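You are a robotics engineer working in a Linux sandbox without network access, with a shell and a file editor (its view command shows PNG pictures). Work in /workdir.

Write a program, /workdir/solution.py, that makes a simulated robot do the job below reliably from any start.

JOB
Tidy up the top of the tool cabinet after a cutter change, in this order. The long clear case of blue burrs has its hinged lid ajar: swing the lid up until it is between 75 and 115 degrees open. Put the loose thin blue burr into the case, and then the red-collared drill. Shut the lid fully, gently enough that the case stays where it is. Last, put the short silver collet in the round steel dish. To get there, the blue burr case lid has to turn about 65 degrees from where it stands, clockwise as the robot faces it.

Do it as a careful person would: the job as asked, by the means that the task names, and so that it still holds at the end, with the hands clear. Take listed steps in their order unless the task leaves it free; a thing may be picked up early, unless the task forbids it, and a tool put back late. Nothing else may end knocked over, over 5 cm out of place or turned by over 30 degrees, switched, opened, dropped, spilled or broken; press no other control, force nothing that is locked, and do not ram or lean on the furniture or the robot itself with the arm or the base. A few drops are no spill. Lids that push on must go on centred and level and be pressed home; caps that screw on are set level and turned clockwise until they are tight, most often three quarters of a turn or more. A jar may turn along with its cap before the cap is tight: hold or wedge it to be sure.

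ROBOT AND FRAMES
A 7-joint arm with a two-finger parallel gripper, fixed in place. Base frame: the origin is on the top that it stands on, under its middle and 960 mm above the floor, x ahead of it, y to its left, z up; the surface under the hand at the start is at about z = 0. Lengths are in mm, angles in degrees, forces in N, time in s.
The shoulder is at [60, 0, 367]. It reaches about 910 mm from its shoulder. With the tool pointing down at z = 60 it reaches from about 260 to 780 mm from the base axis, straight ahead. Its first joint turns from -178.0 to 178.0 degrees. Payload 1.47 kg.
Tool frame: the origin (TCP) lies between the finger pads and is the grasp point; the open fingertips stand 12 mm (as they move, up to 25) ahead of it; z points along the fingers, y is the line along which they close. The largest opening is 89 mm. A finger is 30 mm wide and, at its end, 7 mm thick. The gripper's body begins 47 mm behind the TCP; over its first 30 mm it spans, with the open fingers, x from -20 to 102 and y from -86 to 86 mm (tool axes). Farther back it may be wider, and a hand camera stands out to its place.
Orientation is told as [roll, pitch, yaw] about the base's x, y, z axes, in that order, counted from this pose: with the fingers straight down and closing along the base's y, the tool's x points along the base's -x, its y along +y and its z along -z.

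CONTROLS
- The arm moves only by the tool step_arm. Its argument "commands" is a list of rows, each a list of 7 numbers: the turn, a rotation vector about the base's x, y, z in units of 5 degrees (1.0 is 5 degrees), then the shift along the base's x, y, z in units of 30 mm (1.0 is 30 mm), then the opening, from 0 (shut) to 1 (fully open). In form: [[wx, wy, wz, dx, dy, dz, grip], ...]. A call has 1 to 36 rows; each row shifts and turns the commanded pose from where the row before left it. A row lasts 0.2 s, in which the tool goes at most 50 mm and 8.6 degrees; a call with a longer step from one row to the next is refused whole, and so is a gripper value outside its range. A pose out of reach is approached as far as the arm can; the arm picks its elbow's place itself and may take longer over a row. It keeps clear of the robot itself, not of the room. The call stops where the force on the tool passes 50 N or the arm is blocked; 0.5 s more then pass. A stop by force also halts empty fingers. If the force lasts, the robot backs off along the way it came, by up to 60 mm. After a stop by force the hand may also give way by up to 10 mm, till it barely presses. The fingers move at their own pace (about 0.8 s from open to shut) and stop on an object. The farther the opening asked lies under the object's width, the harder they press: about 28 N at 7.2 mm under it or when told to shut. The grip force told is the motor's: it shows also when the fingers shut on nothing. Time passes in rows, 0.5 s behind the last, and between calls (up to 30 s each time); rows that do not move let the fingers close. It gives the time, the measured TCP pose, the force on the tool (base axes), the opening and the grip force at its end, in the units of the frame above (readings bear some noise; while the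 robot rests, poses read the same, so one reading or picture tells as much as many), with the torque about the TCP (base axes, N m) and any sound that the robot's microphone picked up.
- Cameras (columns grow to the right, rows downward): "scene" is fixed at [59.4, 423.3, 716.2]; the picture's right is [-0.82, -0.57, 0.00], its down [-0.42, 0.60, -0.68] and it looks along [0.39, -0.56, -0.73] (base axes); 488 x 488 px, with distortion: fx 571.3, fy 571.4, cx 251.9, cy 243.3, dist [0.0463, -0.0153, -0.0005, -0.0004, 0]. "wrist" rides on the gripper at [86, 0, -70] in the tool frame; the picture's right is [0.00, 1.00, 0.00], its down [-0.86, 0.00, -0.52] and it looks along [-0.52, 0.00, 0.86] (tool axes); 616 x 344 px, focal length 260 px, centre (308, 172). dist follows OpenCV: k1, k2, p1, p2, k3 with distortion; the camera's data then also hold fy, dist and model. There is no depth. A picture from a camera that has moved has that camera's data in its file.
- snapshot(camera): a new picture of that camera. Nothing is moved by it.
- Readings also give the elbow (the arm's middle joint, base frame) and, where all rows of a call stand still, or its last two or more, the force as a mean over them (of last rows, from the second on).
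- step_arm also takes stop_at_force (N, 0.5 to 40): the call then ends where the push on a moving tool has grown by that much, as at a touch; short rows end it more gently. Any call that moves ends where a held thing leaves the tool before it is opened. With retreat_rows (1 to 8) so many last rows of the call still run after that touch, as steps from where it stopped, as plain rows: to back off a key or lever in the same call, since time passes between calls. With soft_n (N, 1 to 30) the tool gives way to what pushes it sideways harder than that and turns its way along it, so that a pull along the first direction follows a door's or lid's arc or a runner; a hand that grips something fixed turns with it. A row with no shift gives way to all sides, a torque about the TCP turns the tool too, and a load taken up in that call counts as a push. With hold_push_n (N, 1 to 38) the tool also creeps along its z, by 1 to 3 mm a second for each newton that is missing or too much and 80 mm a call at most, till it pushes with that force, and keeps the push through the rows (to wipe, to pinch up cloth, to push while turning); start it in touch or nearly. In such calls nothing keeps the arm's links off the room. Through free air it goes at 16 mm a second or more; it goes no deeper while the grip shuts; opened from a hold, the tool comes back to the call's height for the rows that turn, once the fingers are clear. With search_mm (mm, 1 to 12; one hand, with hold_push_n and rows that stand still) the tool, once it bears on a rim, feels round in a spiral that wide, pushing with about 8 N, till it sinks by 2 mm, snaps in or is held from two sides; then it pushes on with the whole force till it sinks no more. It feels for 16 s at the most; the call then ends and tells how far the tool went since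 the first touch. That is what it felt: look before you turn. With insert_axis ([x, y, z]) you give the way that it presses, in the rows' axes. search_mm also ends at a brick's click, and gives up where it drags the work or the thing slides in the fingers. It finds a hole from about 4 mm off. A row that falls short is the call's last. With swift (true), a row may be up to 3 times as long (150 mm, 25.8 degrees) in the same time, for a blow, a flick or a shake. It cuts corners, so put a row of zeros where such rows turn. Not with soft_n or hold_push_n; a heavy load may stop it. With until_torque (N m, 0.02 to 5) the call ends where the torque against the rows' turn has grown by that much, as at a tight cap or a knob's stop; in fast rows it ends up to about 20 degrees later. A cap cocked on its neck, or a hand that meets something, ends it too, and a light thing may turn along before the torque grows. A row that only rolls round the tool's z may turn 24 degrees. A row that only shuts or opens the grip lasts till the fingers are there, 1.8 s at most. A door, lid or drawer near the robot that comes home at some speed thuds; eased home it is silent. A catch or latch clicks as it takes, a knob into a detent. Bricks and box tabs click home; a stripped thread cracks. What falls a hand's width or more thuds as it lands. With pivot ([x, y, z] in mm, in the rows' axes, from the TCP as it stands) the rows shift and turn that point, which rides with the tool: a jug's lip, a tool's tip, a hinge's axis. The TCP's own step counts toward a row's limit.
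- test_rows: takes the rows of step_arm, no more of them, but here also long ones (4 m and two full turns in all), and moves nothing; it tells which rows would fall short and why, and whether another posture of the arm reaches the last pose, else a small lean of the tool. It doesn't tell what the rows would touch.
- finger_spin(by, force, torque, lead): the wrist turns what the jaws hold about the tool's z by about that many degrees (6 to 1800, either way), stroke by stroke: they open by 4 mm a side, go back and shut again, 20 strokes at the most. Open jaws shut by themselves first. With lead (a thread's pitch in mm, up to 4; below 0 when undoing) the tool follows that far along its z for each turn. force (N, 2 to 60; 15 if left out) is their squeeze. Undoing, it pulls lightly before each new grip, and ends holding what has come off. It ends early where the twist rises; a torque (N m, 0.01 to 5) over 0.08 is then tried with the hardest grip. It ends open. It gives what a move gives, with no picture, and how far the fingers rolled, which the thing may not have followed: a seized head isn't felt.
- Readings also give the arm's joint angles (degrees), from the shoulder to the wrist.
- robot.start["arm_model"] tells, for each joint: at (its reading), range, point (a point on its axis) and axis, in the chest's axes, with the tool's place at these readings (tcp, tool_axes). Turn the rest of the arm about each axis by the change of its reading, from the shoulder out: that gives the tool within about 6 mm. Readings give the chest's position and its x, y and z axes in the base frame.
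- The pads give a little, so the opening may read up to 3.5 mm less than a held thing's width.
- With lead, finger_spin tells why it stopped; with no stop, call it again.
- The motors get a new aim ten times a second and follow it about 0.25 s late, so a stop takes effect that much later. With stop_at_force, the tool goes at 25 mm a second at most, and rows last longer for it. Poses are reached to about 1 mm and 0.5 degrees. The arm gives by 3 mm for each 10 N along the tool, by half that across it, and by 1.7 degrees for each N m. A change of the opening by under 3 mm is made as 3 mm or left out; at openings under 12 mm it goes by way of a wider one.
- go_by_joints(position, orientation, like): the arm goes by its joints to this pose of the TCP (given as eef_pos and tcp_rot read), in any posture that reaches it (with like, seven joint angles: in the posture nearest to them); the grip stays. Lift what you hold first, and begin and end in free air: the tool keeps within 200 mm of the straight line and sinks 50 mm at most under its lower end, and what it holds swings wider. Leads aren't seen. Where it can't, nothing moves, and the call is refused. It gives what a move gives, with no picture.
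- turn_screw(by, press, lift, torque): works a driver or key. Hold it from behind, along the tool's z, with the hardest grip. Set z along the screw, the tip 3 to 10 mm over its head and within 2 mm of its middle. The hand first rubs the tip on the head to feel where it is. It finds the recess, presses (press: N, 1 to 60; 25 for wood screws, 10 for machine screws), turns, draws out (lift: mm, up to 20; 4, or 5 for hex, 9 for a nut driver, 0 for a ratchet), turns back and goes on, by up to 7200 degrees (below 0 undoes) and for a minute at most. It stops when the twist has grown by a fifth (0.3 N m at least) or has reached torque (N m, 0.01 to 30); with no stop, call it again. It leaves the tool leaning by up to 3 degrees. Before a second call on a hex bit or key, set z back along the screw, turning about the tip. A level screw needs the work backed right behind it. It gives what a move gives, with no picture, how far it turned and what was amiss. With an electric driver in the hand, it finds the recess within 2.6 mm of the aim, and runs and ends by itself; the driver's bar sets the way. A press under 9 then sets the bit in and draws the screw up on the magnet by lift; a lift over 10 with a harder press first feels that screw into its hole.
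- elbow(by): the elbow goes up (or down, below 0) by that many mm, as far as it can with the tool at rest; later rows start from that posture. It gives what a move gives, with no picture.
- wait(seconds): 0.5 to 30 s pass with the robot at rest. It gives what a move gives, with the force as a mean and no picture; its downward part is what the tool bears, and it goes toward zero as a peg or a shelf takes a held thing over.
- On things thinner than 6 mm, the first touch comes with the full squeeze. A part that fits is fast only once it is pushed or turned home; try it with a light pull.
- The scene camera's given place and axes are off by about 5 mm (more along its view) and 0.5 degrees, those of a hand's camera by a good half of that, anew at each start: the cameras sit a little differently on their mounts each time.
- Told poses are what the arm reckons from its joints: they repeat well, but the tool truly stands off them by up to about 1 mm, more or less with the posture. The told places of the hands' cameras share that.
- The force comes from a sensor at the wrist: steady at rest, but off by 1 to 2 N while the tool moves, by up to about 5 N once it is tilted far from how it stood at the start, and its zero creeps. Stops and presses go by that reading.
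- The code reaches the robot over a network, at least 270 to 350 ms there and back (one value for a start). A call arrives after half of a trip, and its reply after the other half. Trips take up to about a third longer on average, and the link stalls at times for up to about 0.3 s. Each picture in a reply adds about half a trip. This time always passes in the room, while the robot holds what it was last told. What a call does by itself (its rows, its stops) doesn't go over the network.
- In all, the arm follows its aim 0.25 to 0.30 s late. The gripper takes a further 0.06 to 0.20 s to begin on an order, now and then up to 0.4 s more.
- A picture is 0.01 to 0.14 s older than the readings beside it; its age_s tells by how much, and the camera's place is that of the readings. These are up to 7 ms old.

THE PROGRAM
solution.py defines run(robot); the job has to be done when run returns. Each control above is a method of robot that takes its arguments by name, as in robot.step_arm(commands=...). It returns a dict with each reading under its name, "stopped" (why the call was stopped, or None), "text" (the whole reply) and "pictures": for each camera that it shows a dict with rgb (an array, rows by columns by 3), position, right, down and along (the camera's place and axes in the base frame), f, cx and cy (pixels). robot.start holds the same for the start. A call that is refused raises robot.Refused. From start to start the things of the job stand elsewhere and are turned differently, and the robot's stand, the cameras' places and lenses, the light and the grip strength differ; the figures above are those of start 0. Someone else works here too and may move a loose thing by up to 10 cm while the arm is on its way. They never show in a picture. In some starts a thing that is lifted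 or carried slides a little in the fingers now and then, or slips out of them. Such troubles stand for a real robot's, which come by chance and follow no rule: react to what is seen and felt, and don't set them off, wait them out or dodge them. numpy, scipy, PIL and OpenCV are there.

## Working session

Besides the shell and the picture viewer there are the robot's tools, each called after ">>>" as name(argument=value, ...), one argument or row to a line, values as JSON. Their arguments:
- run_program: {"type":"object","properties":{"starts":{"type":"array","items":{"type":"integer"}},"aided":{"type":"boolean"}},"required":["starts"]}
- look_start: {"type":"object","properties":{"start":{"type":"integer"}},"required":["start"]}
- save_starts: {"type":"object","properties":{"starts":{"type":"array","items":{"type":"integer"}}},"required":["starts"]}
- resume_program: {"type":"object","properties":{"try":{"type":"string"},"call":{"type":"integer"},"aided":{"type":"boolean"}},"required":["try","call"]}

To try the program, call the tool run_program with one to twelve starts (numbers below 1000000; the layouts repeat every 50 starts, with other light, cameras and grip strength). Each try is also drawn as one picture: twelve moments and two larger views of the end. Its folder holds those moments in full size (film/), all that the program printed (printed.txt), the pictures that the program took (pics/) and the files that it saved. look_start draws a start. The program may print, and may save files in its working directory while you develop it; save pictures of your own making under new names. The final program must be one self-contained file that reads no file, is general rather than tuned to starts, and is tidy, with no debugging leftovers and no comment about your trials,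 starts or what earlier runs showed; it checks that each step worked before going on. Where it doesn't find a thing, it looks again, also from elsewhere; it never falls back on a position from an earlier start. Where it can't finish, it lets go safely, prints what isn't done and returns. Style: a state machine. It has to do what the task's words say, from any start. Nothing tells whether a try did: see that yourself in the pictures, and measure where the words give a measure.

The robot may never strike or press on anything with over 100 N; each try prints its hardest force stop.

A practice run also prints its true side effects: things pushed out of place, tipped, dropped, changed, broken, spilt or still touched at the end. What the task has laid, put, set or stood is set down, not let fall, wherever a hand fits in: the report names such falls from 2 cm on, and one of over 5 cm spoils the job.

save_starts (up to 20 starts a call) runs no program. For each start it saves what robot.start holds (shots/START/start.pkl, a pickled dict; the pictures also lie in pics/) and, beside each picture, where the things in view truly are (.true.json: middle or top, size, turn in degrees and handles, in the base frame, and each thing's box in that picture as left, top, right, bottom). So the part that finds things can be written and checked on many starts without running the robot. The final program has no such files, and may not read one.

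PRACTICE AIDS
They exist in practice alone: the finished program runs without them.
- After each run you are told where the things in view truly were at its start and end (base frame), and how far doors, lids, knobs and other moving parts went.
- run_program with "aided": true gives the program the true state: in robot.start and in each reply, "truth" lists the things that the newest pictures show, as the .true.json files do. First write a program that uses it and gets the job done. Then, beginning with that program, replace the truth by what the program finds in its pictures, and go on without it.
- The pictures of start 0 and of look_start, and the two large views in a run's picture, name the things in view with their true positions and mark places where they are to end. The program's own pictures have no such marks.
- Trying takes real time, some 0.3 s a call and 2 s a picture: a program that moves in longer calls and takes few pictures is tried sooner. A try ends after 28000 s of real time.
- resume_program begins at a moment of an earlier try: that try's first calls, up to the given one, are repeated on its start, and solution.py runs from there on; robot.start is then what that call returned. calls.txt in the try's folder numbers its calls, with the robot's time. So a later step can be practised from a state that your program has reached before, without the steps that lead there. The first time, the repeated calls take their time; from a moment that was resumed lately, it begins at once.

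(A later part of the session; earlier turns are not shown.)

>>> run_program(
  starts=[0],
  aided=true,
)

```text
start 0: the program ran to its end; ended at 39 s after 28 calls; force stops 0; side effects: none; picture: runs/004_start0/film.png
truly, at the start (base frame, mm): blue burr case lid middle [420.0, 77.0, 28.0], turned to 29.9 degrees (shut 0.0, open 175.0); 2.1 mm blue burr middle [430.0, 220.0, 1.0], turned 180.0 degrees; blue burr case middle [417.0, 83.0, 7.0], turned 28.0 degrees; red-collared drill middle [350.0, 220.0, 3.0], turned 180.0 degrees; spare collet middle [350.0, -11.0, 5.0], turned 180.0 degrees; screw dish middle [487.0, -110.0, 11.0], turned -12.0 degrees; 1.8 mm blue burr middle [435.0, 88.0, 7.0], turned 28.0 degrees; 1.7 mm blue burr middle [429.0, 84.0, 7.0], turned 28.0 degrees; 1.6 mm blue burr middle [422.0, 81.0, 7.0], turned 28.0 degrees; 1.5 mm blue burr middle [416.0, 78.0, 7.0], turned 28.0 degrees; 1.4 mm blue burr middle [409.0, 74.0, 7.0], turned 28.0 degrees; 1.2 mm blue burr middle [403.0, 71.0, 7.0], turned 28.0 degrees; collared gold burr middle [396.0, 67.0, 7.0], turned 28.0 degrees; 1.0 mm blue burr middle [390.0, 64.0, 7.0], turned 28.0 degrees; spare nut middle [484.0, -87.0, 4.0], turned 8.0 degrees; spare nut middle [470.0, -96.0, 4.0], turned -12.0 degrees
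truly, at the end (base frame, mm): blue burr case lid middle [420.0, 77.0, 28.0], turned to 29.9 degrees (shut 0.0, open 175.0); 2.1 mm blue burr middle [430.0, 220.0, 1.0], turned 180.0 degrees; blue burr case middle [417.0, 83.0, 7.0], turned 28.0 degrees; red-collared drill middle [350.0, 220.0, 3.0], turned 180.0 degrees; spare collet middle [350.0, -11.0, 5.0], turned 180.0 degrees; screw dish middle [487.0, -110.0, 11.0], turned -12.0 degrees; 1.7 mm blue burr middle [429.0, 84.0, 7.0], turned 28.0 degrees; 1.6 mm blue burr middle [422.0, 81.0, 7.0], turned 28.0 degrees; 1.8 mm blue burr middle [435.0, 88.0, 7.0], turned 28.0 degrees; 1.5 mm blue burr middle [416.0, 78.0, 7.0], turned 28.0 degrees; 1.4 mm blue burr middle [409.0, 74.0, 7.0], turned 28.0 degrees; 1.2 mm blue burr middle [403.0, 71.0, 7.0], turned 28.0 degrees; collared gold burr middle [396.0, 67.0, 7.0], turned 28.0 degrees; 1.0 mm blue burr middle [390.0, 64.0, 7.0], turned 28.0 degrees; spare nut middle [484.0, -87.0, 4.0], turned 8.0 degrees; spare nut middle [470.0, -96.0, 4.0], turned -12.0 degrees
truly, parts that move: blue burr case lid turns from 0 (shut) to 175 (open) degrees: 29.9 at the start, 29.9 to 29.9 on the way, 29.9 at the end
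 -0.6] gap 26.8 0.0 J [120.1, -72.3, -82.4, 128.0, -62.2, 96.5, -92.1] stop None t 28.3 []
go [402.9 109.5 170. ] [  0.   0. -62.] -> [409.5, 117.4, 202.9] [-11.2, 9.4, -110.2] F [0.2, 0.1, -0.6] gap 26.8 0.0 J [100.8, -66.8, -83.7, 139.6, -56.3, 69.8, -15.4] stop None t 31.6 []
go [411.3  93.6  97.6] [  0.   0. -62.] -> [418.2, 101.6, 130.4] [-11.3, 9.5, -110.1] F [0.5, 0.2, -0.4] gap 26.8 0.0 J [103.3, -69.5, -96.4, 139.2, -66.6, 63.9, -16.6] stop None t 33.0 []
     blue burr case {'centre': [417.0, 83.0, 7.0], 'yaw': 28.0, 'tilt': 0, 'foot_top_z': [0.0, 14.0]}
     blue burr case lid {'centre': [420.0, 77.0, 28.0], 'now': 29.9}
     2.1 mm blue burr {'centre': [430.0, 220.0, 1.0], 'yaw': 180.0, 'tilt': 90, 'foot_top_z': [0.0, 3.0]}
     red-collared drill {'centre': [350.0, 220.0, 3.0], 'yaw': 180.0, 'tilt': 90, 'foot_top_z': [-2.0, 8.0]}
     spare collet {'centre': [350.0, -11.0, 5.0], 'yaw': 180.0, 'tilt': 90, 'foot_top_z': [0.0, 10.0]}
go [439.1  94.7  75. ] [  0.   0. -62.] -> [445.9, 102.6, 106.8] [-11.2, 9.5, -110.1] F [0.5, 0.0, -0.3] gap 18.0 0.0 J [108.9, -70.8, -101.4, 133.4, -68.7, 62.4, -17.8] stop None t 35.1 []
     blue burr case {'centre': [417.0, 83.0, 7.0], 'yaw': 28.0, 'tilt': 0, 'foot_top_z': [0.0, 14.0]}
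     blue burr case lid {'centre': [420.0, 77.0, 28.0], 'now': 29.9}
     2.1 mm blue burr {'centre': [430.0, 220.0, 1.0], 'yaw': 180.0, 'tilt': 90, 'foot_top_z': [0.0, 3.0]}
     red-collared drill {'centre': [350.0, 220.0, 3.0], 'yaw': 180.0, 'tilt': 90, 'foot_top_z': [-2.0, 8.0]}
     spare collet {'centre': [350.0, -11.0, 5.0], 'yaw': 180.0, 'tilt': 90, 'foot_top_z': [0.0, 10.0]}
go [439.1  94.7  45. ] [  0.   0. -62.] -> [445.5, 103.1, 77.4] [-11.3, 9.4, -110.0] F [0.0, 0.1, -0.5] gap 18.0 0.2 J [111.0, -72.2, -106.2, 132.5, -72.3, 59.7, -17.3] stop None t 36.6 []
     blue burr case {'centre': [417.0, 83.0, 7.0], 'yaw': 28.0, 'tilt': 0, 'foot_top_z': [0.0, 14.0]}
     blue burr case lid {'centre': [420.0, 77.0, 28.0], 'now': 29.9}
     2.1 mm blue burr {'centre': [430.0, 220.0, 1.0], 'yaw': 180.0, 'tilt': 90, 'foot_top_z': [0.0, 3.0]}
     red-collared drill {'centre': [350.0, 220.0, 3.0], 'yaw': 180.0, 'tilt': 90, 'foot_top_z': [-2.0, 8.0]}
     spare collet {'centre': [350.0, -11.0, 5.0], 'yaw': 180.0, 'tilt': 90, 'foot_top_z': [0.0, 10.0]}
go [417.  83. 150.] [  0.   0. -62.] -> [423.7, 91.5, 182.4] [-11.1, 9.5, -110.1] F [0.5, -0.3, -0.5] gap 18.0 0.1 J [99.4, -67.7, -87.6, 138.1, -59.0, 69.2, -19.4] stop None t 38.5 []
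```

```bash
cd /workdir/runs/004_start0; grep -v '^   ' printed.txt | cut -c1-260
```

```text
go [388.8 136.  200. ] [  0.   0. 118.] -> [407.2, 119.2, 237.9] [0.2, -0.3, 72.5] F [0.2, -0.2, -0.1] gap 26.8 0.1 J [123.4, -111.3, -61.6, 137.4, -84.2, 124.2, -175.3] stop None t 2.8 []
go [385.6 142.1  98.1] [  0.  42. 118.] -> [404.3, 125.6, 136.2] [-32.9, 28.0, 64.0] F [-2.7, 0.3, 0.7] gap 26.8 0.1 J [142.1, -87.3, -90.7, 139.9, -102.3, 127.7, -154.8] stop None t 4.8 []
go [385.6 142.1  58.1] [  0.  42. 118.] -> [404.5, 124.6, 95.9] [-32.8, 28.0, 64.1] F [-2.3, 0.1, 0.9] gap 26.8 0.0 J [142.5, -88.6, -97.2, 139.2, -107.5, 124.5, -154.0] stop None t 6.5 []
go [395.3 123.8  35.1] [  0.  42. 118.] -> [413.4, 106.3, 73.6] [-32.7, 28.0, 64.1] F [-2.5, 0.0, 0.8] gap 26.8 0.0 J [139.2, -88.5, -101.3, 139.8, -112.1, 121.3, -156.0] stop None t 9.2 []
path [403.3 108.8  57.6] [  0.   29.1 118. ] -> [421.9, 92.0, 96.1] [-21.7, 19.8, 68.7] F [-1.7, 0.5, 0.5] gap 26.8 J [124.7, -90.4, -94.3, 143.8, -108.8, 112.8, -166.8] stop None t 13.2 []
path [414.3  88.   73.9] [  0.   12.9 118. ] -> [430.7, 75.4, 110.0] [-11.7, 11.2, 71.3] F [-1.1, 0.0, 0.0] gap 26.8 J [114.5, -64.2, -96.5, 143.1, -90.1, 77.8, -175.1] stop None t 16.6 []
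path [425.7  66.6  79.1] [  0.   0. 118.] -> [432.6, 74.5, 111.3] [-11.4, 9.5, 69.7] F [-0.8, 0.3, 0.2] gap 26.8 J [111.9, -77.4, -93.1, 143.3, -95.4, 88.5, -175.1] stop None t 19.2 []
go [420.1  77.2  79.1] [  0.   0. 118.] -> [426.2, 85.0, 111.7] [-11.4, 9.6, 69.7] F [-0.6, 0.1, 0.3] gap 26.8 0.1 J [113.6, -77.1, -93.1, 143.6, -94.9, 88.7, -173.2] stop None t 21.0 []
go [420.1  77.2 129.1] [  0.   0. 118.] -> [426.6, 85.2, 161.5] [-11.4, 9.5, 69.8] F [-0.6, 0.0, 0.0] gap 26.8 0.0 J [111.9, -76.7, -84.0, 143.4, -87.7, 93.3, -175.2] stop None t 22.2 []
go [399.5 116.  105.6] [  0.  31. 118.] -> [405.8, 123.1, 137.9] [-37.3, 28.9, 61.0] F [-2.1, 0.2, 0.6] gap 26.8 0.1 J [146.7, -63.1, -98.5, 138.8, -90.8, 108.7, -149.5] stop None t 24.5 []
go [402.9 109.5 170. ] [ 0.  0. 28.] -> [410.0, 117.5, 203.3] [-11.3, 9.6, -20.3] F [0.3, 0.3, -0.6] gap 26.8 0.0 J [120.1, -72.3, -82.4, 128.0, -62.2, 96.5, -92.1] stop None t 28.3 []
go [402.9 109.5 170. ] [  0.   0. -62.] -> [409.5, 117.4, 202.9] [-11.2, 9.4, -110.2] F [0.2, 0.1, -0.6] gap 26.8 0.0 J [100.8, -66.8, -83.7, 139.6, -56.3, 69.8, -15.4] stop None t 31.6 []
go [411.3  93.6  97.6] [  0.   0. -62.] -> [418.2, 101.6, 130.4] [-11.3, 9.5, -110.1] F [0.5, 0.2, -0.4] gap 26.8 0.0 J [103.3, -69.5, -96.4, 139.2, -66.6, 63.9, -16.6] stop None t 33.0 []
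go [439.1  94.7  75. ] [  0.   0. -62.] -> [445.9, 102.6, 106.8] [-11.2, 9.5, -110.1] F [0.5, 0.0, -0.3] gap 18.0 0.0 J [108.9, -70.8, -101.4, 133.4, -68.7, 62.4, -17.8] stop None t 35.1 []
go [439.1  94.7  45. ] [  0.   0. -62.] -> [445.5, 103.1, 77.4] [-11.3, 9.4, -110.0] F [0.0, 0.1, -0.5] gap 18.0 0.2 J [111.0, -72.2, -106.2, 132.5, -72.3, 59.7, -17.3] stop None t 36.6 []
go [417.  83. 150.] [  0.   0. -62.] -> [423.7, 91.5, 182.4] [-11.1, 9.5, -110.1] F [0.5, -0.3, -0.5] gap 18.0 0.1 J [99.4, -67.7, -87.6, 138.1, -59.0, 69.2, -19.4] stop None t 38.5 []
```

```bash
cd /workdir; cat > dev/base.py <<'E'
import numpy as np, cv2, pickle, json
from scipy.spatial.transform import Rotation as Rot
R0=np.diag([-1.,1.,-1.])
def rot_of(rpy): return Rot.from_euler('xyz',rpy,degrees=True).as_matrix()@R0
def rpy_of(R): return Rot.from_matrix(R@R0).as_euler('xyz',degrees=True)
def rz(a): return Rot.from_euler('z',a,degrees=True).as_matrix()
def wrap(a,per=360): return (a+per/2)%per-per/2
def az(p): return np.degrees(np.arctan2(p[1],p[0]))
def unwrap(yaw,p,per=360): return az(p)+180+wrap(yaw-az(p)-180,per)
CAM=np.array([86.,0,-70])
def P(p,yaw,pitch=0,roll=0): return np.array([*p,roll,pitch,yaw],float)
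class Arm:
    def __init__(s,robot):
        s.r=robot; s.last=robot.start; s.grip=min(1,robot.start['finger_gap']/88.8)
        s.c=np.r_[s.p,s.last['tcp_rot']]
    @property
    def p(s): return np.array(s.last['eef_pos'],float)
    def sync(s):
        r=np.array(s.last['tcp_rot'],float); r[2]=s.c[5]+wrap(r[2]-s.c[5]); s.c=np.r_[s.p,r]
    def log(s,t,q):
        L=s.last
        print(t,np.round(q,1).tolist(),'->',L['eef_pos'],L['tcp_rot'],'F',L['wrist_force'],'gap',L['finger_gap'],L['gripper_force'],'J',[int(j) for j in L['joint angles']],'t',L['clock'],L['stopped'] and L['stopped'][:60],[l for l in L['text'].split('\n') if l.split(':')[0] not in L and not l.startswith(('joints allow','stopped in'))],[k for k in L if 'sound' in k])
    def joints(s,q):
        like=[az(q),0,0,120,0,55,az(q)+180-q[5]]
        s.last=s.r.go_by_joints(position=q[:3].tolist(),orientation=[q[3],q[4],wrap(q[5])],like=like); s.c=q.copy(); s.log('joints',q)
    def rows(s,qs,v,w):
        rows=[]; a=s.c
        for b in qs:
            n=int(max(1,np.ceil(np.linalg.norm((b-a)[:3])/v),np.ceil(np.abs((b-a)[3:]).sum()/w)))
            for k in range(n):
                u,x=a+(b-a)*k/n,a+(b-a)*(k+1)/n
                rv=Rot.from_matrix(rot_of(x[3:])@rot_of(u[3:]).T).as_rotvec(degrees=True)
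                rows.append([*(rv/5).tolist(),*((x-u)[:3]/30).tolist(),float(s.grip)])
            a=b
        return rows
    def go(s,*qs,grip=None,v=45,w=8,hold=0,**k):
        if grip is not None: s.grip=grip
        qs=qs or [s.c]
        rows=s.rows(qs,v,w)+[[0]*6+[float(s.grip)]]*hold
        for i in range(0,len(rows),36):
            s.last=s.r.step_arm(commands=rows[i:i+36],**k)
            if s.last['stopped']: break
        s.c=qs[-1].copy()
        err=np.linalg.norm(s.p-s.c[:3]),Rot.from_matrix(rot_of(s.last['tcp_rot'])@rot_of(s.c[3:]).T).magnitude()*57.3
        s.log('go',s.c)
        if s.last['stopped']: s.sync()
        elif err[0]>4 or err[1]>2.5: print('SHORT',err); s.sync()
        return s.last
    def by(s,d,**k): return s.go(s.c+np.r_[d,0,0,0],**k)
    def shot(s,name=None,cam='wrist'):
        L=s.r.snapshot(camera=cam)
        if name: pickle.dump(dict(L,pose=s.last),open(f'{name}.pkl','wb'))
        return L
def truth(L): return {t['name']:t for t in (L['truth']['things'] if isinstance(L['truth'],dict) else L['truth'])}
def report(L,names=('blue burr case','blue burr case lid','2.1 mm blue burr','red-collared drill','spare collet')):
    T=truth(L)
    print('    ',' | '.join(n[-8:]+' '+str([v for k,v in T[n].items() if k in('centre','yaw','now','tilt')]) for n in names if n in T))
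E
cat > dev/e2.py <<'E'
def run(robot):
    a=Arm(robot)
    T=truth(robot.start)
    c=np.array(T['blue burr case']['centre'])*[1,1,0]; yaw=T['blue burr case']['yaw']
    W=lambda v:c+rz(yaw)@np.array(v,float)
    def view(name,yw,pitch,tgt,dist):
        R=rot_of([0,pitch,yw])
        p=np.array(tgt)-R@np.array([-0.516,0,0.856])*dist-R@CAM
        a.go(P(p,yw,pitch),hold=1); report(a.shot(name))
    psi=unwrap(yaw,c,180); sg=1 if abs(wrap(psi-yaw))<90 else -1
    def hook(phi,th,off=0,d=6):
        roll=-sg*th; R=rot_of([roll,0,psi])
        C=W([0,-26.7+52.3*np.cos(np.radians(phi)),8.2+52.3*np.sin(np.radians(phi))])
        return P(C-R@np.array([0,-sg*(7+off),25-d]),psi,0,roll)
    a.joints(P(W([0,60,250]),psi))
    a.go(grip=0)
    q=hook(30,42,5,-25); a.go(q+[0,0,40,0,0,0]); a.go(q,v=15,hold=1); report(a.shot('h0'))
    a.go(hook(30,42,5),v=6,hold=1); report(a.shot('h1')); a.shot('s1','scene')
    th=lambda phi:np.interp(phi,[30,95],[42,0])
    a.go(hook(30,42,3),hook(30,42,1),*[hook(f,th(f)) for f in np.arange(30,51,2.5)]); report(a.shot('h2'))
    a.go(*[hook(f,th(f)) for f in np.arange(52.5,76,2.5)]); report(a.shot('h3'));a.shot('s3','scene')
    a.go(*[hook(f,th(f)) for f in np.arange(77.5,98,2.5)]); report(a.shot('h4'))
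    a.go(hook(97.5,0,12),v=6); a.by([0,0,50]); report(a.shot('h5'))
    y2=unwrap(yaw-90,c)
    a.go(P(W([0,0,150]),y2),grip=1)
    view('v0',y2,20,W([0,0,0]),200)
    view('v1',y2,0,W([0,0,5]),190)
    a.go(P(W([25,0,75]),y2),grip=0.2); report(a.shot('v2'))
    a.go(P(W([25,0,45]),y2),grip=0.2); report(a.shot('v3'))
    a.by([0,0,100])
E
cat dev/base.py dev/e2.py > solution.py
```

```text
(no output)
```

>>> run_program(
  starts=[0],
  aided=true,
)

```text
start 0: the program ran to its end; ended at 39 s after 28 calls; force stops 0; side effects: none; picture: runs/005_start0/film.png
truly, at the start (base frame, mm): blue burr case lid middle [420.0, 77.0, 28.0], turned to 29.9 degrees (shut 0.0, open 175.0); 2.1 mm blue burr middle [430.0, 220.0, 1.0], turned 180.0 degrees; blue burr case middle [417.0, 83.0, 7.0], turned 28.0 degrees; red-collared drill middle [350.0, 220.0, 3.0], turned 180.0 degrees; spare collet middle [350.0, -11.0, 5.0], turned 180.0 degrees; screw dish middle [487.0, -110.0, 11.0], turned -12.0 degrees; 1.8 mm blue burr middle [435.0, 88.0, 7.0], turned 28.0 degrees; 1.7 mm blue burr middle [429.0, 84.0, 7.0], turned 28.0 degrees; 1.6 mm blue burr middle [422.0, 81.0, 7.0], turned 28.0 degrees; 1.5 mm blue burr middle [416.0, 78.0, 7.0], turned 28.0 degrees; 1.4 mm blue burr middle [409.0, 74.0, 7.0], turned 28.0 degrees; 1.2 mm blue burr middle [403.0, 71.0, 7.0], turned 28.0 degrees; collared gold burr middle [396.0, 67.0, 7.0], turned 28.0 degrees; 1.0 mm blue burr middle [390.0, 64.0, 7.0], turned 28.0 degrees; spare nut middle [484.0, -87.0, 4.0], turned 8.0 degrees; spare nut middle [470.0, -96.0, 4.0], turned -12.0 degrees
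truly, at the end (base frame, mm): blue burr case lid middle [434.0, 50.0, 35.0], turned to 93.5 degrees (shut 0.0, open 175.0); 2.1 mm blue burr middle [430.0, 220.0, 1.0], turned 180.0 degrees; blue burr case middle [418.0, 81.0, 7.0], turned 28.0 degrees; red-collared drill middle [350.0, 220.0, 3.0], turned 180.0 degrees; spare collet middle [350.0, -11.0, 5.0], turned 180.0 degrees; screw dish middle [487.0, -110.0, 11.0], turned -12.0 degrees; 1.8 mm blue burr middle [436.0, 86.0, 7.0], turned 28.0 degrees; 1.7 mm blue burr middle [429.0, 83.0, 7.0], turned 28.0 degrees; 1.6 mm blue burr middle [423.0, 79.0, 7.0], turned 28.0 degrees; 1.5 mm blue burr middle [416.0, 76.0, 7.0], turned 28.0 degrees; 1.4 mm blue burr middle [410.0, 72.0, 7.0], turned 28.0 degrees; 1.2 mm blue burr middle [403.0, 69.0, 7.0], turned 28.0 degrees; collared gold burr middle [397.0, 65.0, 7.0], turned 28.0 degrees; 1.0 mm blue burr middle [390.0, 62.0, 7.0], turned 28.0 degrees; spare nut middle [484.0, -87.0, 4.0], turned 8.0 degrees; spare nut middle [470.0, -96.0, 4.0], turned -12.0 degrees
truly, parts that move: blue burr case lid turns from 0 (shut) to 175 (open) degrees: 29.9 at the start, 29.9 to 93.5 on the way, 93.5 at the end; top tool cabinet drawer slides from 0 (shut) to 375 (open) mm: 0 at the start, 0 to 0 on the way, 0 at the end
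drill [[350.0, 220.0, 3.0], 180.0, 90] | e collet [[350.0, -11.0, 5.0], 180.0, 90]
go [423.8, 70.2, 79.1, 0.0, 0.0, 208.0] -> [423.3, 69.8, 79.3] [-0.1, -0.1, -152.0] F [0.2, 0.1, -0.2] gap 0.0 22.1 J [-17, 17, 24, 148, -24, 17, 0] t 24.4 None [] []
go [423.8, 70.2, 129.1, 0.0, 0.0, 208.0] -> [423.2, 69.4, 130.1] [-0.1, 0.0, -152.0] F [0.0, 0.0, -0.4] gap 0.0 21.6 J [-24, 6, 34, 149, -8, 25, -11] t 25.7 None [] []
     urr case [[418.0, 81.0, 7.0], 28.0, 0] | case lid [[434.0, 50.0, 35.0], 93.5] | lue burr [[430.0, 220.0, 1.0], 180.0, 90] | ed drill [[350.0, 220.0, 3.0], 180.0, 90] | e collet [[350.0, -11.0, 5.0], 180.0, 90]
go [417.0, 83.0, 150.0, 0.0, 0.0, 298.0] -> [415.8, 82.7, 149.8] [0.0, 0.0, -61.9] F [0.0, 0.2, -0.1] gap 88.8 0.1 J [-28, 0, 41, 150, -1, 28, -104] t 29.4 None [] []
go [425.7, 66.7, 101.0, 0.0, 20.0, 298.0] -> [424.9, 66.0, 100.6] [0.1, 20.2, -61.9] F [0.5, 0.1, -0.5] gap 88.8 0.0 J [-41, 20, 42, 142, 7, 32, -124] t 31.1 None [] []
     urr case [[418.0, 81.0, 7.0], 28.0, 0] | case lid [[434.0, 50.0, 35.0], 93.5] | lue burr [[430.0, 220.0, 1.0], 180.0, 90] | ed drill [[350.0, 220.0, 3.0], 180.0, 90] | e collet [[350.0, -11.0, 5.0], 180.0, 90]
go [411.3, 93.6, 97.6, 0.0, 0.0, 298.0] -> [410.5, 93.3, 97.7] [-0.1, 0.1, -62.1] F [0.0, 0.0, -0.4] gap 88.8 0.1 J [-16, 12, 28, 150, -17, 19, -90] t 33.2 None [] []
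     urr case [[418.0, 81.0, 7.0], 28.0, 0] | case lid [[434.0, 50.0, 35.0], 93.5] | lue burr [[430.0, 220.0, 1.0], 180.0, 90] | ed drill [[350.0, 220.0, 3.0], 180.0, 90] | e collet [[350.0, -11.0, 5.0], 180.0, 90]
go [439.1, 94.7, 75.0, 0.0, 0.0, 298.0] -> [438.6, 95.1, 74.9] [-0.3, -0.2, -62.2] F [-0.2, 0.1, -0.2] gap 18.0 0.0 J [-12, 20, 22, 143, -25, 18, -85] t 35.3 None [] []
     urr case [[418.0, 81.0, 7.0], 28.0, 0] | case lid [[434.0, 50.0, 35.0], 93.5] | lue burr [[430.0, 220.0, 1.0], 180.0, 90] | ed drill [[350.0, 220.0, 3.0], 180.0, 90] | e collet [[350.0, -11.0, 5.0], 180.0, 90]
go [439.1, 94.7, 45.0, 0.0, 0.0, 298.0] -> [438.8, 94.6, 45.4] [-0.3, -0.2, -62.2] F [0.4, 0.2, -0.1] gap 18.0 0.1 J [-7, 26, 16, 142, -30, 14, -80] t 36.8 None [] []
     urr case [[418.0, 81.0, 7.0], 28.0, 0] | case lid [[434.0, 50.0, 35.0], 93.5] | lue burr [[430.0, 220.0, 1.0], 180.0, 90] | ed drill [[350.0, 220.0, 3.0], 180.0, 90] | e collet [[350.0, -11.0, 5.0], 180.0, 90]
go [439.1, 94.7, 145.0, 0.0, 0.0, 298.0] -> [437.3, 95.0, 144.5] [-0.2, -0.2, -62.2] F [0.0, 0.0, -0.2] gap 18.0 0.0 J [-21, 6, 34, 145, -8, 29, -97] t 38.8 None [] []
```

```bash
cd /workdir/runs/005_start0; head -22 printed.txt | cut -c1-200; python3 - <<'E'
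import pickle,cv2,numpy as np
g=lambda n,c='wrist':pickle.load(open(f'{n}.pkl','rb'))['pictures'][c]['rgb'][...,::-1]
up=lambda i,s=3:cv2.resize(i,None,fx=s,fy=s,interpolation=cv2.INTER_CUBIC)
cv2.imwrite('/tmp/a.png',np.vstack([np.hstack([g(k) for k in r]) for r in (('h0','h1','h2'),('h3','h4','h5'))]+[np.hstack([cv2.resize(g(k,'scene')[140:400,60:320],(924,924)) for k in ('s1','s3')])]))
cv2.imwrite('/tmp/b.png',np.vstack([np.hstack([up(g(k)[90:280,170:420],4) for k in r]) for r in (('v0','v1'),('v2','v3'))]))
E
```

```text
joints [388.8, 136.0, 250.0, 0.0, 0.0, 208.0] -> [388.4, 135.7, 249.8] [0.1, 0.0, -152.1] F [-0.2, 0.0, -0.2] gap 88.8 0.1 J [24, -15, -1, 146, 0, 49, -4] t 3.5 None [] []
go [388.8, 136.0, 250.0, 0.0, 0.0, 208.0] -> [388.6, 135.8, 249.9] [0.1, 0.0, -152.0] F [-0.1, 0.2, -0.2] gap 0.0 22.4 J [24, -15, -1, 146, 0, 48, -5] t 5.4 None [] []
go [388.4, 136.8, 103.5, 42.0, 0.0, 208.0] -> [388.5, 137.0, 104.0] [42.0, 0.0, -152.3] F [-2.2, 0.0, 1.0] gap 0.0 22.1 J [28, 19, 13, 141, -61, 53, 66] t 7.4 None [] []
go [388.4, 136.8, 63.5, 42.0, 0.0, 208.0] -> [388.7, 136.6, 63.4] [42.0, -0.1, -152.3] F [-2.6, 0.2, 0.6] gap 0.0 22.2 J [29, 27, 11, 138, -66, 51, 72] t 9.1 None [] []
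     urr case [[417.0, 83.0, 7.0], 28.0, 0] | case lid [[420.0, 77.0, 28.0], 29.9] | lue burr [[430.0, 220.0, 1.0], 180.0, 90] | ed drill [[350.0, 220.0, 3.0], 180.0, 90] | e collet [[350.0, -11.0, 5.
go [398.1, 118.5, 40.4, 42.0, 0.0, 208.0] -> [397.7, 117.9, 40.6] [42.0, -0.1, -152.3] F [-2.3, 0.0, 0.5] gap 0.0 22.1 J [28, 30, 8, 137, -71, 49, 75] t 11.8 None [] []
     urr case [[417.0, 83.0, 7.0], 28.0, 0] | case lid [[420.0, 77.0, 28.0], 29.9] | lue burr [[430.0, 220.0, 1.0], 180.0, 90] | ed drill [[350.0, 220.0, 3.0], 180.0, 90] | e collet [[350.0, -11.0, 5.
go [406.5, 102.7, 61.5, 29.1, 0.0, 208.0] -> [406.1, 102.3, 62.1] [29.2, 0.2, -152.0] F [-1.6, 0.1, 0.2] gap 0.0 22.0 J [18, 21, 7, 143, -69, 34, 62] t 15.8 None [] []
     urr case [[418.0, 81.0, 7.0], 28.0, 0] | case lid [[424.0, 69.0, 33.0], 47.6] | lue burr [[430.0, 220.0, 1.0], 180.0, 90] | ed drill [[350.0, 220.0, 3.0], 180.0, 90] | e collet [[350.0, -11.0, 5.
go [418.0, 81.2, 75.7, 12.9, 0.0, 208.0] -> [418.3, 80.8, 76.9] [13.0, 0.0, -151.8] F [-0.4, 0.0, 0.0] gap 0.0 22.4 J [2, 16, 9, 147, -51, 19, 33] t 19.1 None [] []
     urr case [[418.0, 81.0, 7.0], 28.0, 0] | case lid [[430.0, 59.0, 36.0], 72.8] | lue burr [[430.0, 220.0, 1.0], 180.0, 90] | ed drill [[350.0, 220.0, 3.0], 180.0, 90] | e collet [[350.0, -11.0, 5.
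go [429.5, 59.6, 79.1, 0.0, 0.0, 208.0] -> [429.0, 59.4, 79.0] [-0.1, -0.1, -152.0] F [-0.1, 0.1, -0.2] gap 0.0 21.8 J [-19, 17, 24, 147, -24, 17, -1] t 22.7 None [] []
     urr case [[418.0, 81.0, 7.0], 28.0, 0] | case lid [[434.0, 50.0, 35.0], 93.5] | lue burr [[430.0, 220.0, 1.0], 180.0, 90] | ed drill [[350.0, 220.0, 3.0], 180.0, 90] | e collet [[350.0, -11.0, 5.
go [423.8, 70.2, 79.1, 0.0, 0.0, 208.0] -> [423.3, 69.8, 79.3] [-0.1, -0.1, -152.0] F [0.2, 0.1, -0.2] gap 0.0 22.1 J [-17, 17, 24, 148, -24, 17, 0] t 24.4 None [] []
go [423.8, 70.2, 129.1, 0.0, 0.0, 208.0] -> [423.2, 69.4, 130.1] [-0.1, 0.0, -152.0] F [0.0, 0.0, -0.4] gap 0.0 21.6 J [-24, 6, 34, 149, -8, 25, -11] t 25.7 None [] []
     urr case [[418.0, 81.0, 7.0], 28.0, 0] | case lid [[434.0, 50.0, 35.0], 93.5] | lue burr [[430.0, 220.0, 1.0], 180.0, 90] | ed drill [[350.0, 220.0, 3.0], 180.0, 90] | e collet [[350.0, -11.0, 5.
go [417.0, 83.0, 150.0, 0.0, 0.0, 298.0] -> [415.8, 82.7, 149.8] [0.0, 0.0, -61.9] F [0.0, 0.2, -0.1] gap 88.8 0.1 J [-28, 0, 41, 150, -1, 28, -104] t 29.4 None [] []
go [425.7, 66.7, 101.0, 0.0, 20.0, 298.0] -> [424.9, 66.0, 100.6] [0.1, 20.2, -61.9] F [0.5, 0.1, -0.5] gap 88.8 0.0 J [-41, 20, 42, 142, 7, 32, -124] t 31.1 None [] []
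     urr case [[418.0, 81.0, 7.0], 28.0, 0] | case lid [[434.0, 50.0, 35.0], 93.5] | lue burr [[430.0, 220.0, 1.0], 180.0, 90] | ed drill [[350.0, 220.0, 3.0], 180.0, 90] | e collet [[350.0, -11.0, 5.
go [411.3, 93.6, 97.6, 0.0, 0.0, 298.0] -> [410.5, 93.3, 97.7] [-0.1, 0.1, -62.1] F [0.0, 0.0, -0.4] gap 88.8 0.1 J [-16, 12, 28, 150, -17, 19, -90] t 33.2 None [] []
     urr case [[418.0, 81.0, 7.0], 28.0, 0] | case lid [[434.0, 50.0, 35.0], 93.5] | lue burr [[430.0, 220.0, 1.0], 180.0, 90] | ed drill [[350.0, 220.0, 3.0], 180.0, 90] | e collet [[350.0, -11.0, 5.
go [439.1, 94.7, 75.0, 0.0, 0.0, 298.0] -> [438.6, 95.1, 74.9] [-0.3, -0.2, -62.2] F [-0.2, 0.1, -0.2] gap 18.0 0.0 J [-12, 20, 22, 143, -25, 18, -85] t 35.3 None [] []
```

View /tmp/a.png

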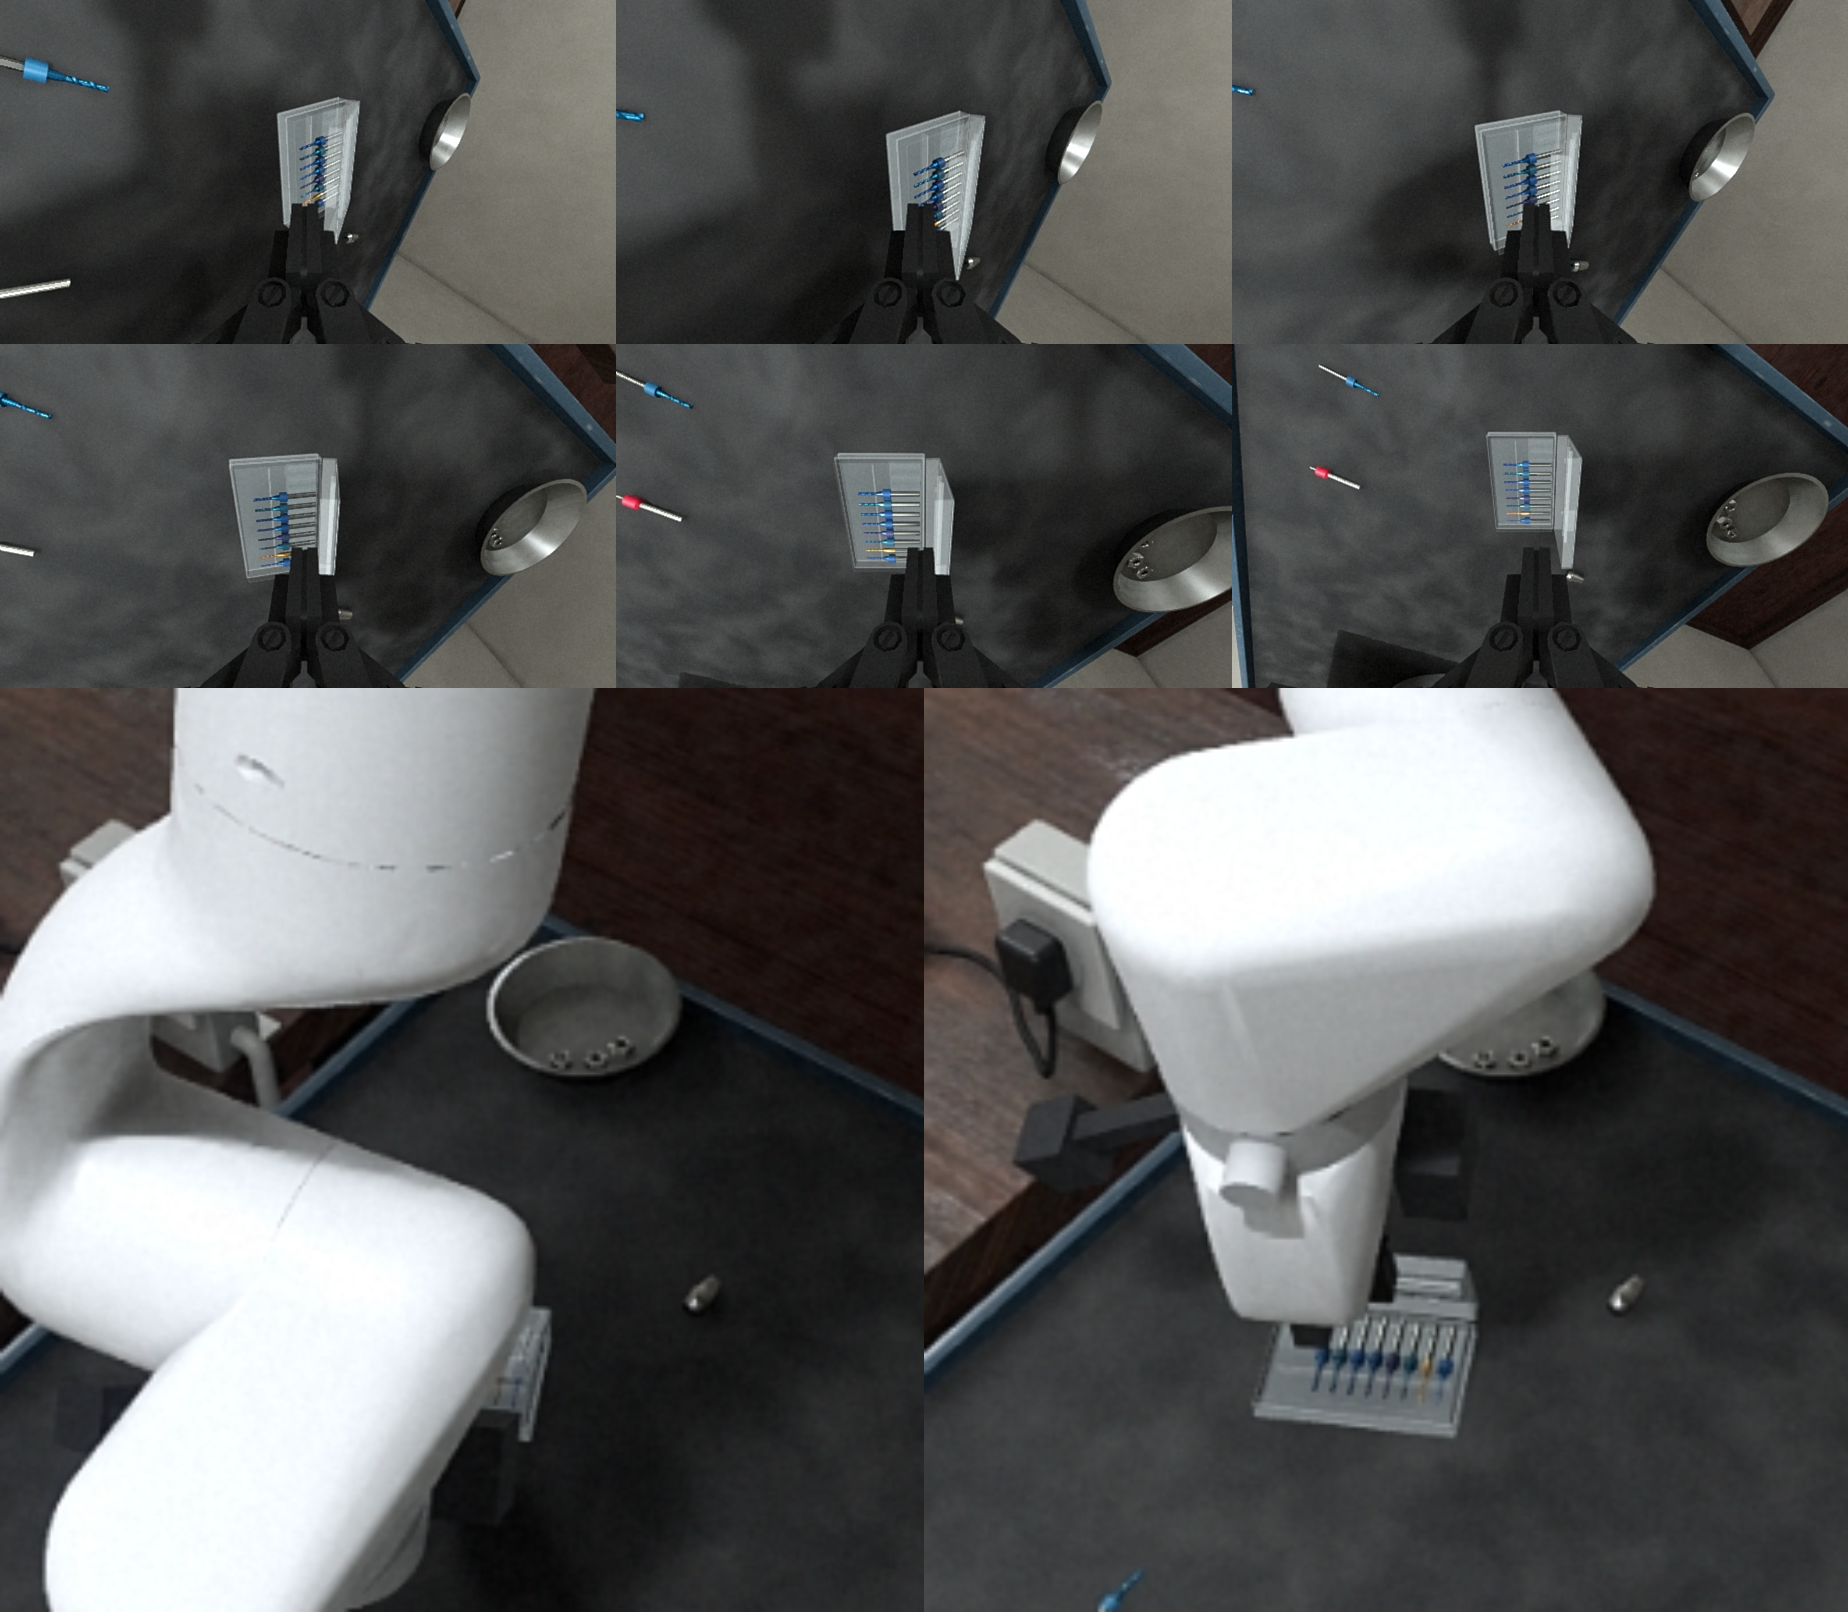

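View /tmp/b.png

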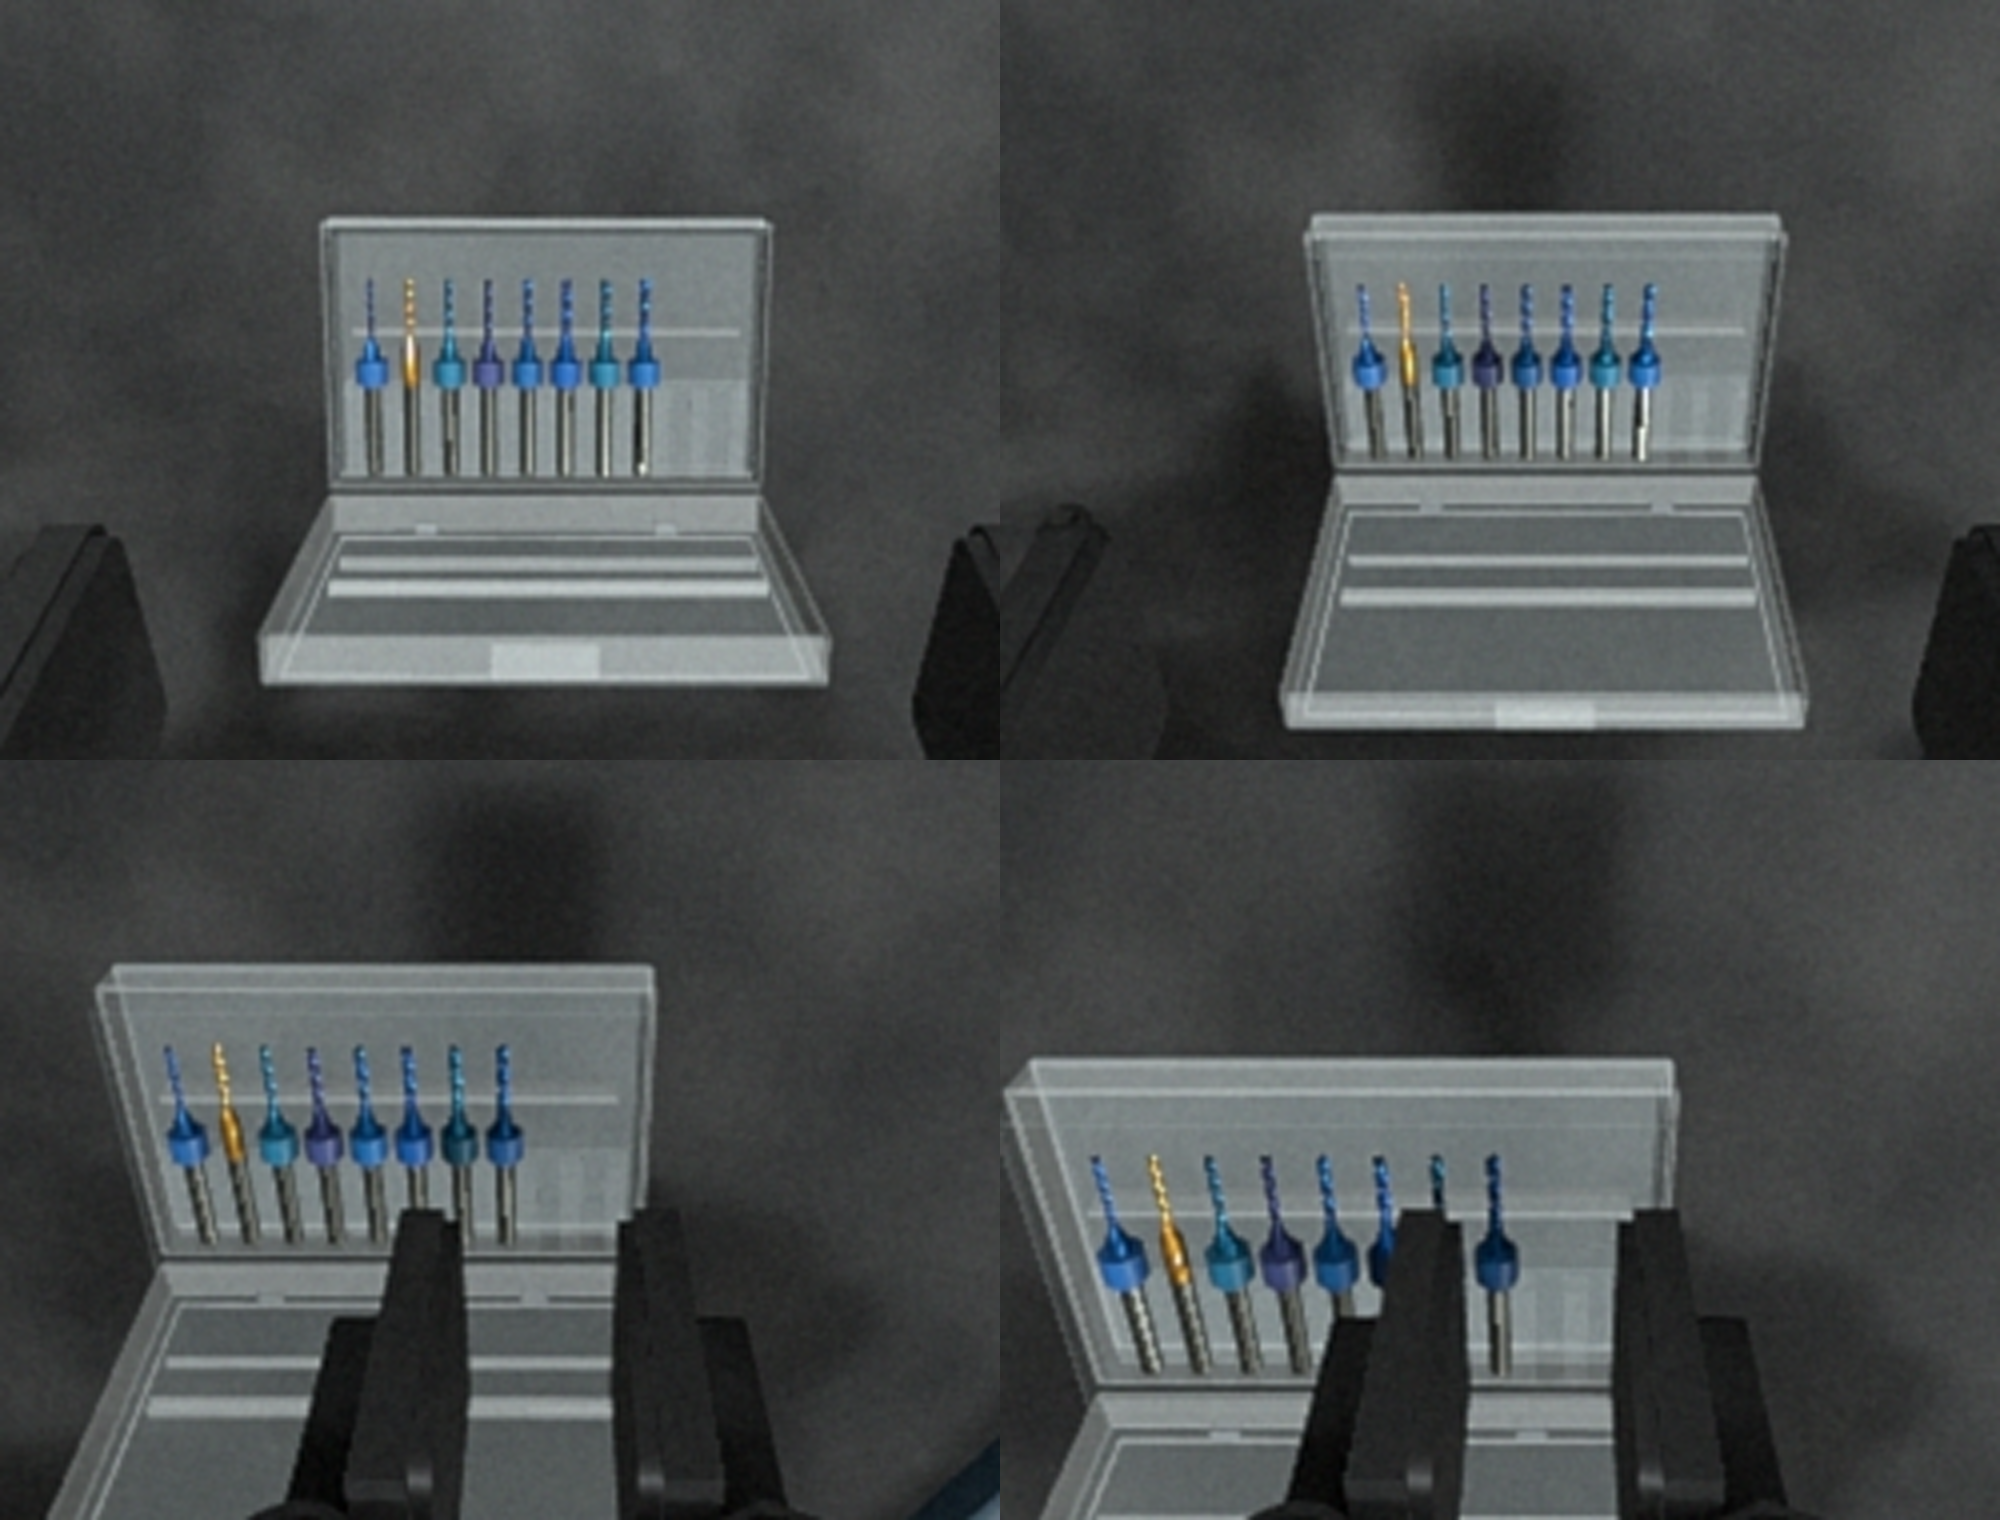

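```bash
cd /workdir; cat > dev/e3.py <<'E'
def run(robot):
    a=Arm(robot)
    T=truth(robot.start)
    st={}
    def upd(L):
        T.update(truth(L)); report(L)
        st['c']=np.array(T['blue burr case']['centre'])*[1,1,0]; st['yaw']=T['blue burr case']['yaw']
    upd(robot.start)
    W=lambda v:st['c']+rz(st['yaw'])@np.array(v,float)
    c,yaw=st['c'],st['yaw']
    psi=unwrap(yaw,c,180); sg=1 if abs(wrap(psi-yaw))<90 else -1
    def hook(phi,th,off=0,d=6):
        roll=-sg*th; R=rot_of([roll,0,psi])
        C=W([0,-26.7+52.3*np.cos(np.radians(phi)),8.2+52.3*np.sin(np.radians(phi))])
        return P(C-R@np.array([0,-sg*(7+off),25-d]),psi,0,roll)
    a.joints(P(W([0,60,250]),psi))
    a.go(grip=0)
    q=hook(30,45,6,-25); a.go(q+[0,0,40,0,0,0],q); 
    a.go(hook(30,45,6),v=6)
    th=lambda phi:np.interp(phi,[30,40,95],[45,45,0])
    a.go(hook(30,45,4),hook(30,45,2),*[hook(f,th(f)) for f in np.arange(30,98,2.5)])
    a.go(hook(97.5,0,12),v=6); a.by([0,0,50]); upd(a.shot('h5'))
    def pick(n,tag,yw,g=0.22):
        p=np.array(T[n]['centre'])*[1,1,0]
        a.go(P([*a.c[:2],110],a.c[5]),P(p+[0,0,110],yw),P(p+[0,0,70],yw),grip=g,hold=1); upd(a.shot(tag+'0'))
        p=np.array(T[n]['centre'])*[1,1,0]
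        a.go(P(p+[0,0,32],yw),hold=1); upd(a.shot(tag+'1'))
        a.go(P(p+[0,0,20],yw),v=1.5,stop_at_force=2.5)
        a.by([0,0,0.5]); a.go(grip=0,hold=2); upd(a.shot(tag+'2'))
        a.by([0,0,25],v=8,hold=1); upd(a.shot(tag+'3'))
    for n,tag,d,x in (('2.1 mm blue burr','b',90,25.5),('red-collared drill','d',-90,32.7)):
        p=T[n]['centre']; tip=T[n]['yaw']+d
        opts=[(unwrap(tip+k,p),unwrap(st['yaw']+90+k,c)) for k in (0,180)]
        g,r=min(opts,key=lambda o:max(abs(o[0]-az(p)-180),abs(o[1]-az(c)-180)))
        pick(n,tag,g)
        a.go(P([*a.c[:2],100],g),P(W([x,30,100]),r),P(W([x,0,60]),r),hold=1); upd(a.shot(tag+'4'))
        a.go(P(W([x,-2,35]),r),v=5,hold=1); upd(a.shot(tag+'5'))
        a.go(grip=0.15,hold=3); upd(a.shot(tag+'6'))
        a.by([0,0,15],v=5); a.go(P(W([0,10,100]),r),hold=1); upd(a.shot(tag+'7'))
    def push(phi,th,off=0,r=44):
        roll=sg*th; R=rot_of([roll,0,psi]); f=np.radians(phi); h=8+off
        C=W([0,-26.7+r*np.cos(f)-h*np.sin(f),8.2+r*np.sin(f)+h*np.cos(f)])
        return P(C-R@np.array([0,sg*7,25]),psi,0,roll)
    a.go(P(W([0,0,120]),psi),grip=0)
    q=push(95,25,10); a.go(q+[0,0,40,0,0,0],q)
    th=lambda phi:np.interp(phi,[0,60,95],[0,15,25])
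    a.go(push(95,25,5),*[push(f,th(f)) for f in np.arange(95,59,-2.5)]); upd(a.shot('c0'))
    a.go(*[push(f,th(f)) for f in np.arange(57.5,29,-2.5)]); upd(a.shot('c1'))
    a.go(*[push(f,th(f)) for f in np.arange(27.5,9,-2.5)]); upd(a.shot('c2'))
    a.go(push(0,0,-3),v=1,stop_at_force=3); upd(a.shot('c3')); print(a.last['text'])
    a.by([0,0,-4],v=0.5,stop_at_force=8); upd(a.shot('c4')); print(a.last['text'])
    a.by([0,0,70]); upd(a.shot('c5'))
    n='spare collet'; g=unwrap(T[n]['yaw']+90,T[n]['centre'],180)
    pick(n,'k',g,0.3)
    p=np.array(T['screw dish']['centre'])*[1,1,0]
    a.go(P([*a.c[:2],65],g),P(p+[0,0,65],g),hold=1); upd(a.shot('k4'))
    a.go(P(p+[0,0,22],g),v=3,stop_at_force=2.5); a.by([0,0,1]); a.go(grip=0.22,hold=3); upd(a.shot('k5'))
    a.by([0,0,80]);  upd(a.shot('k6'))
E
cat dev/base.py dev/e3.py > solution.py
```

```text
(no output)
```

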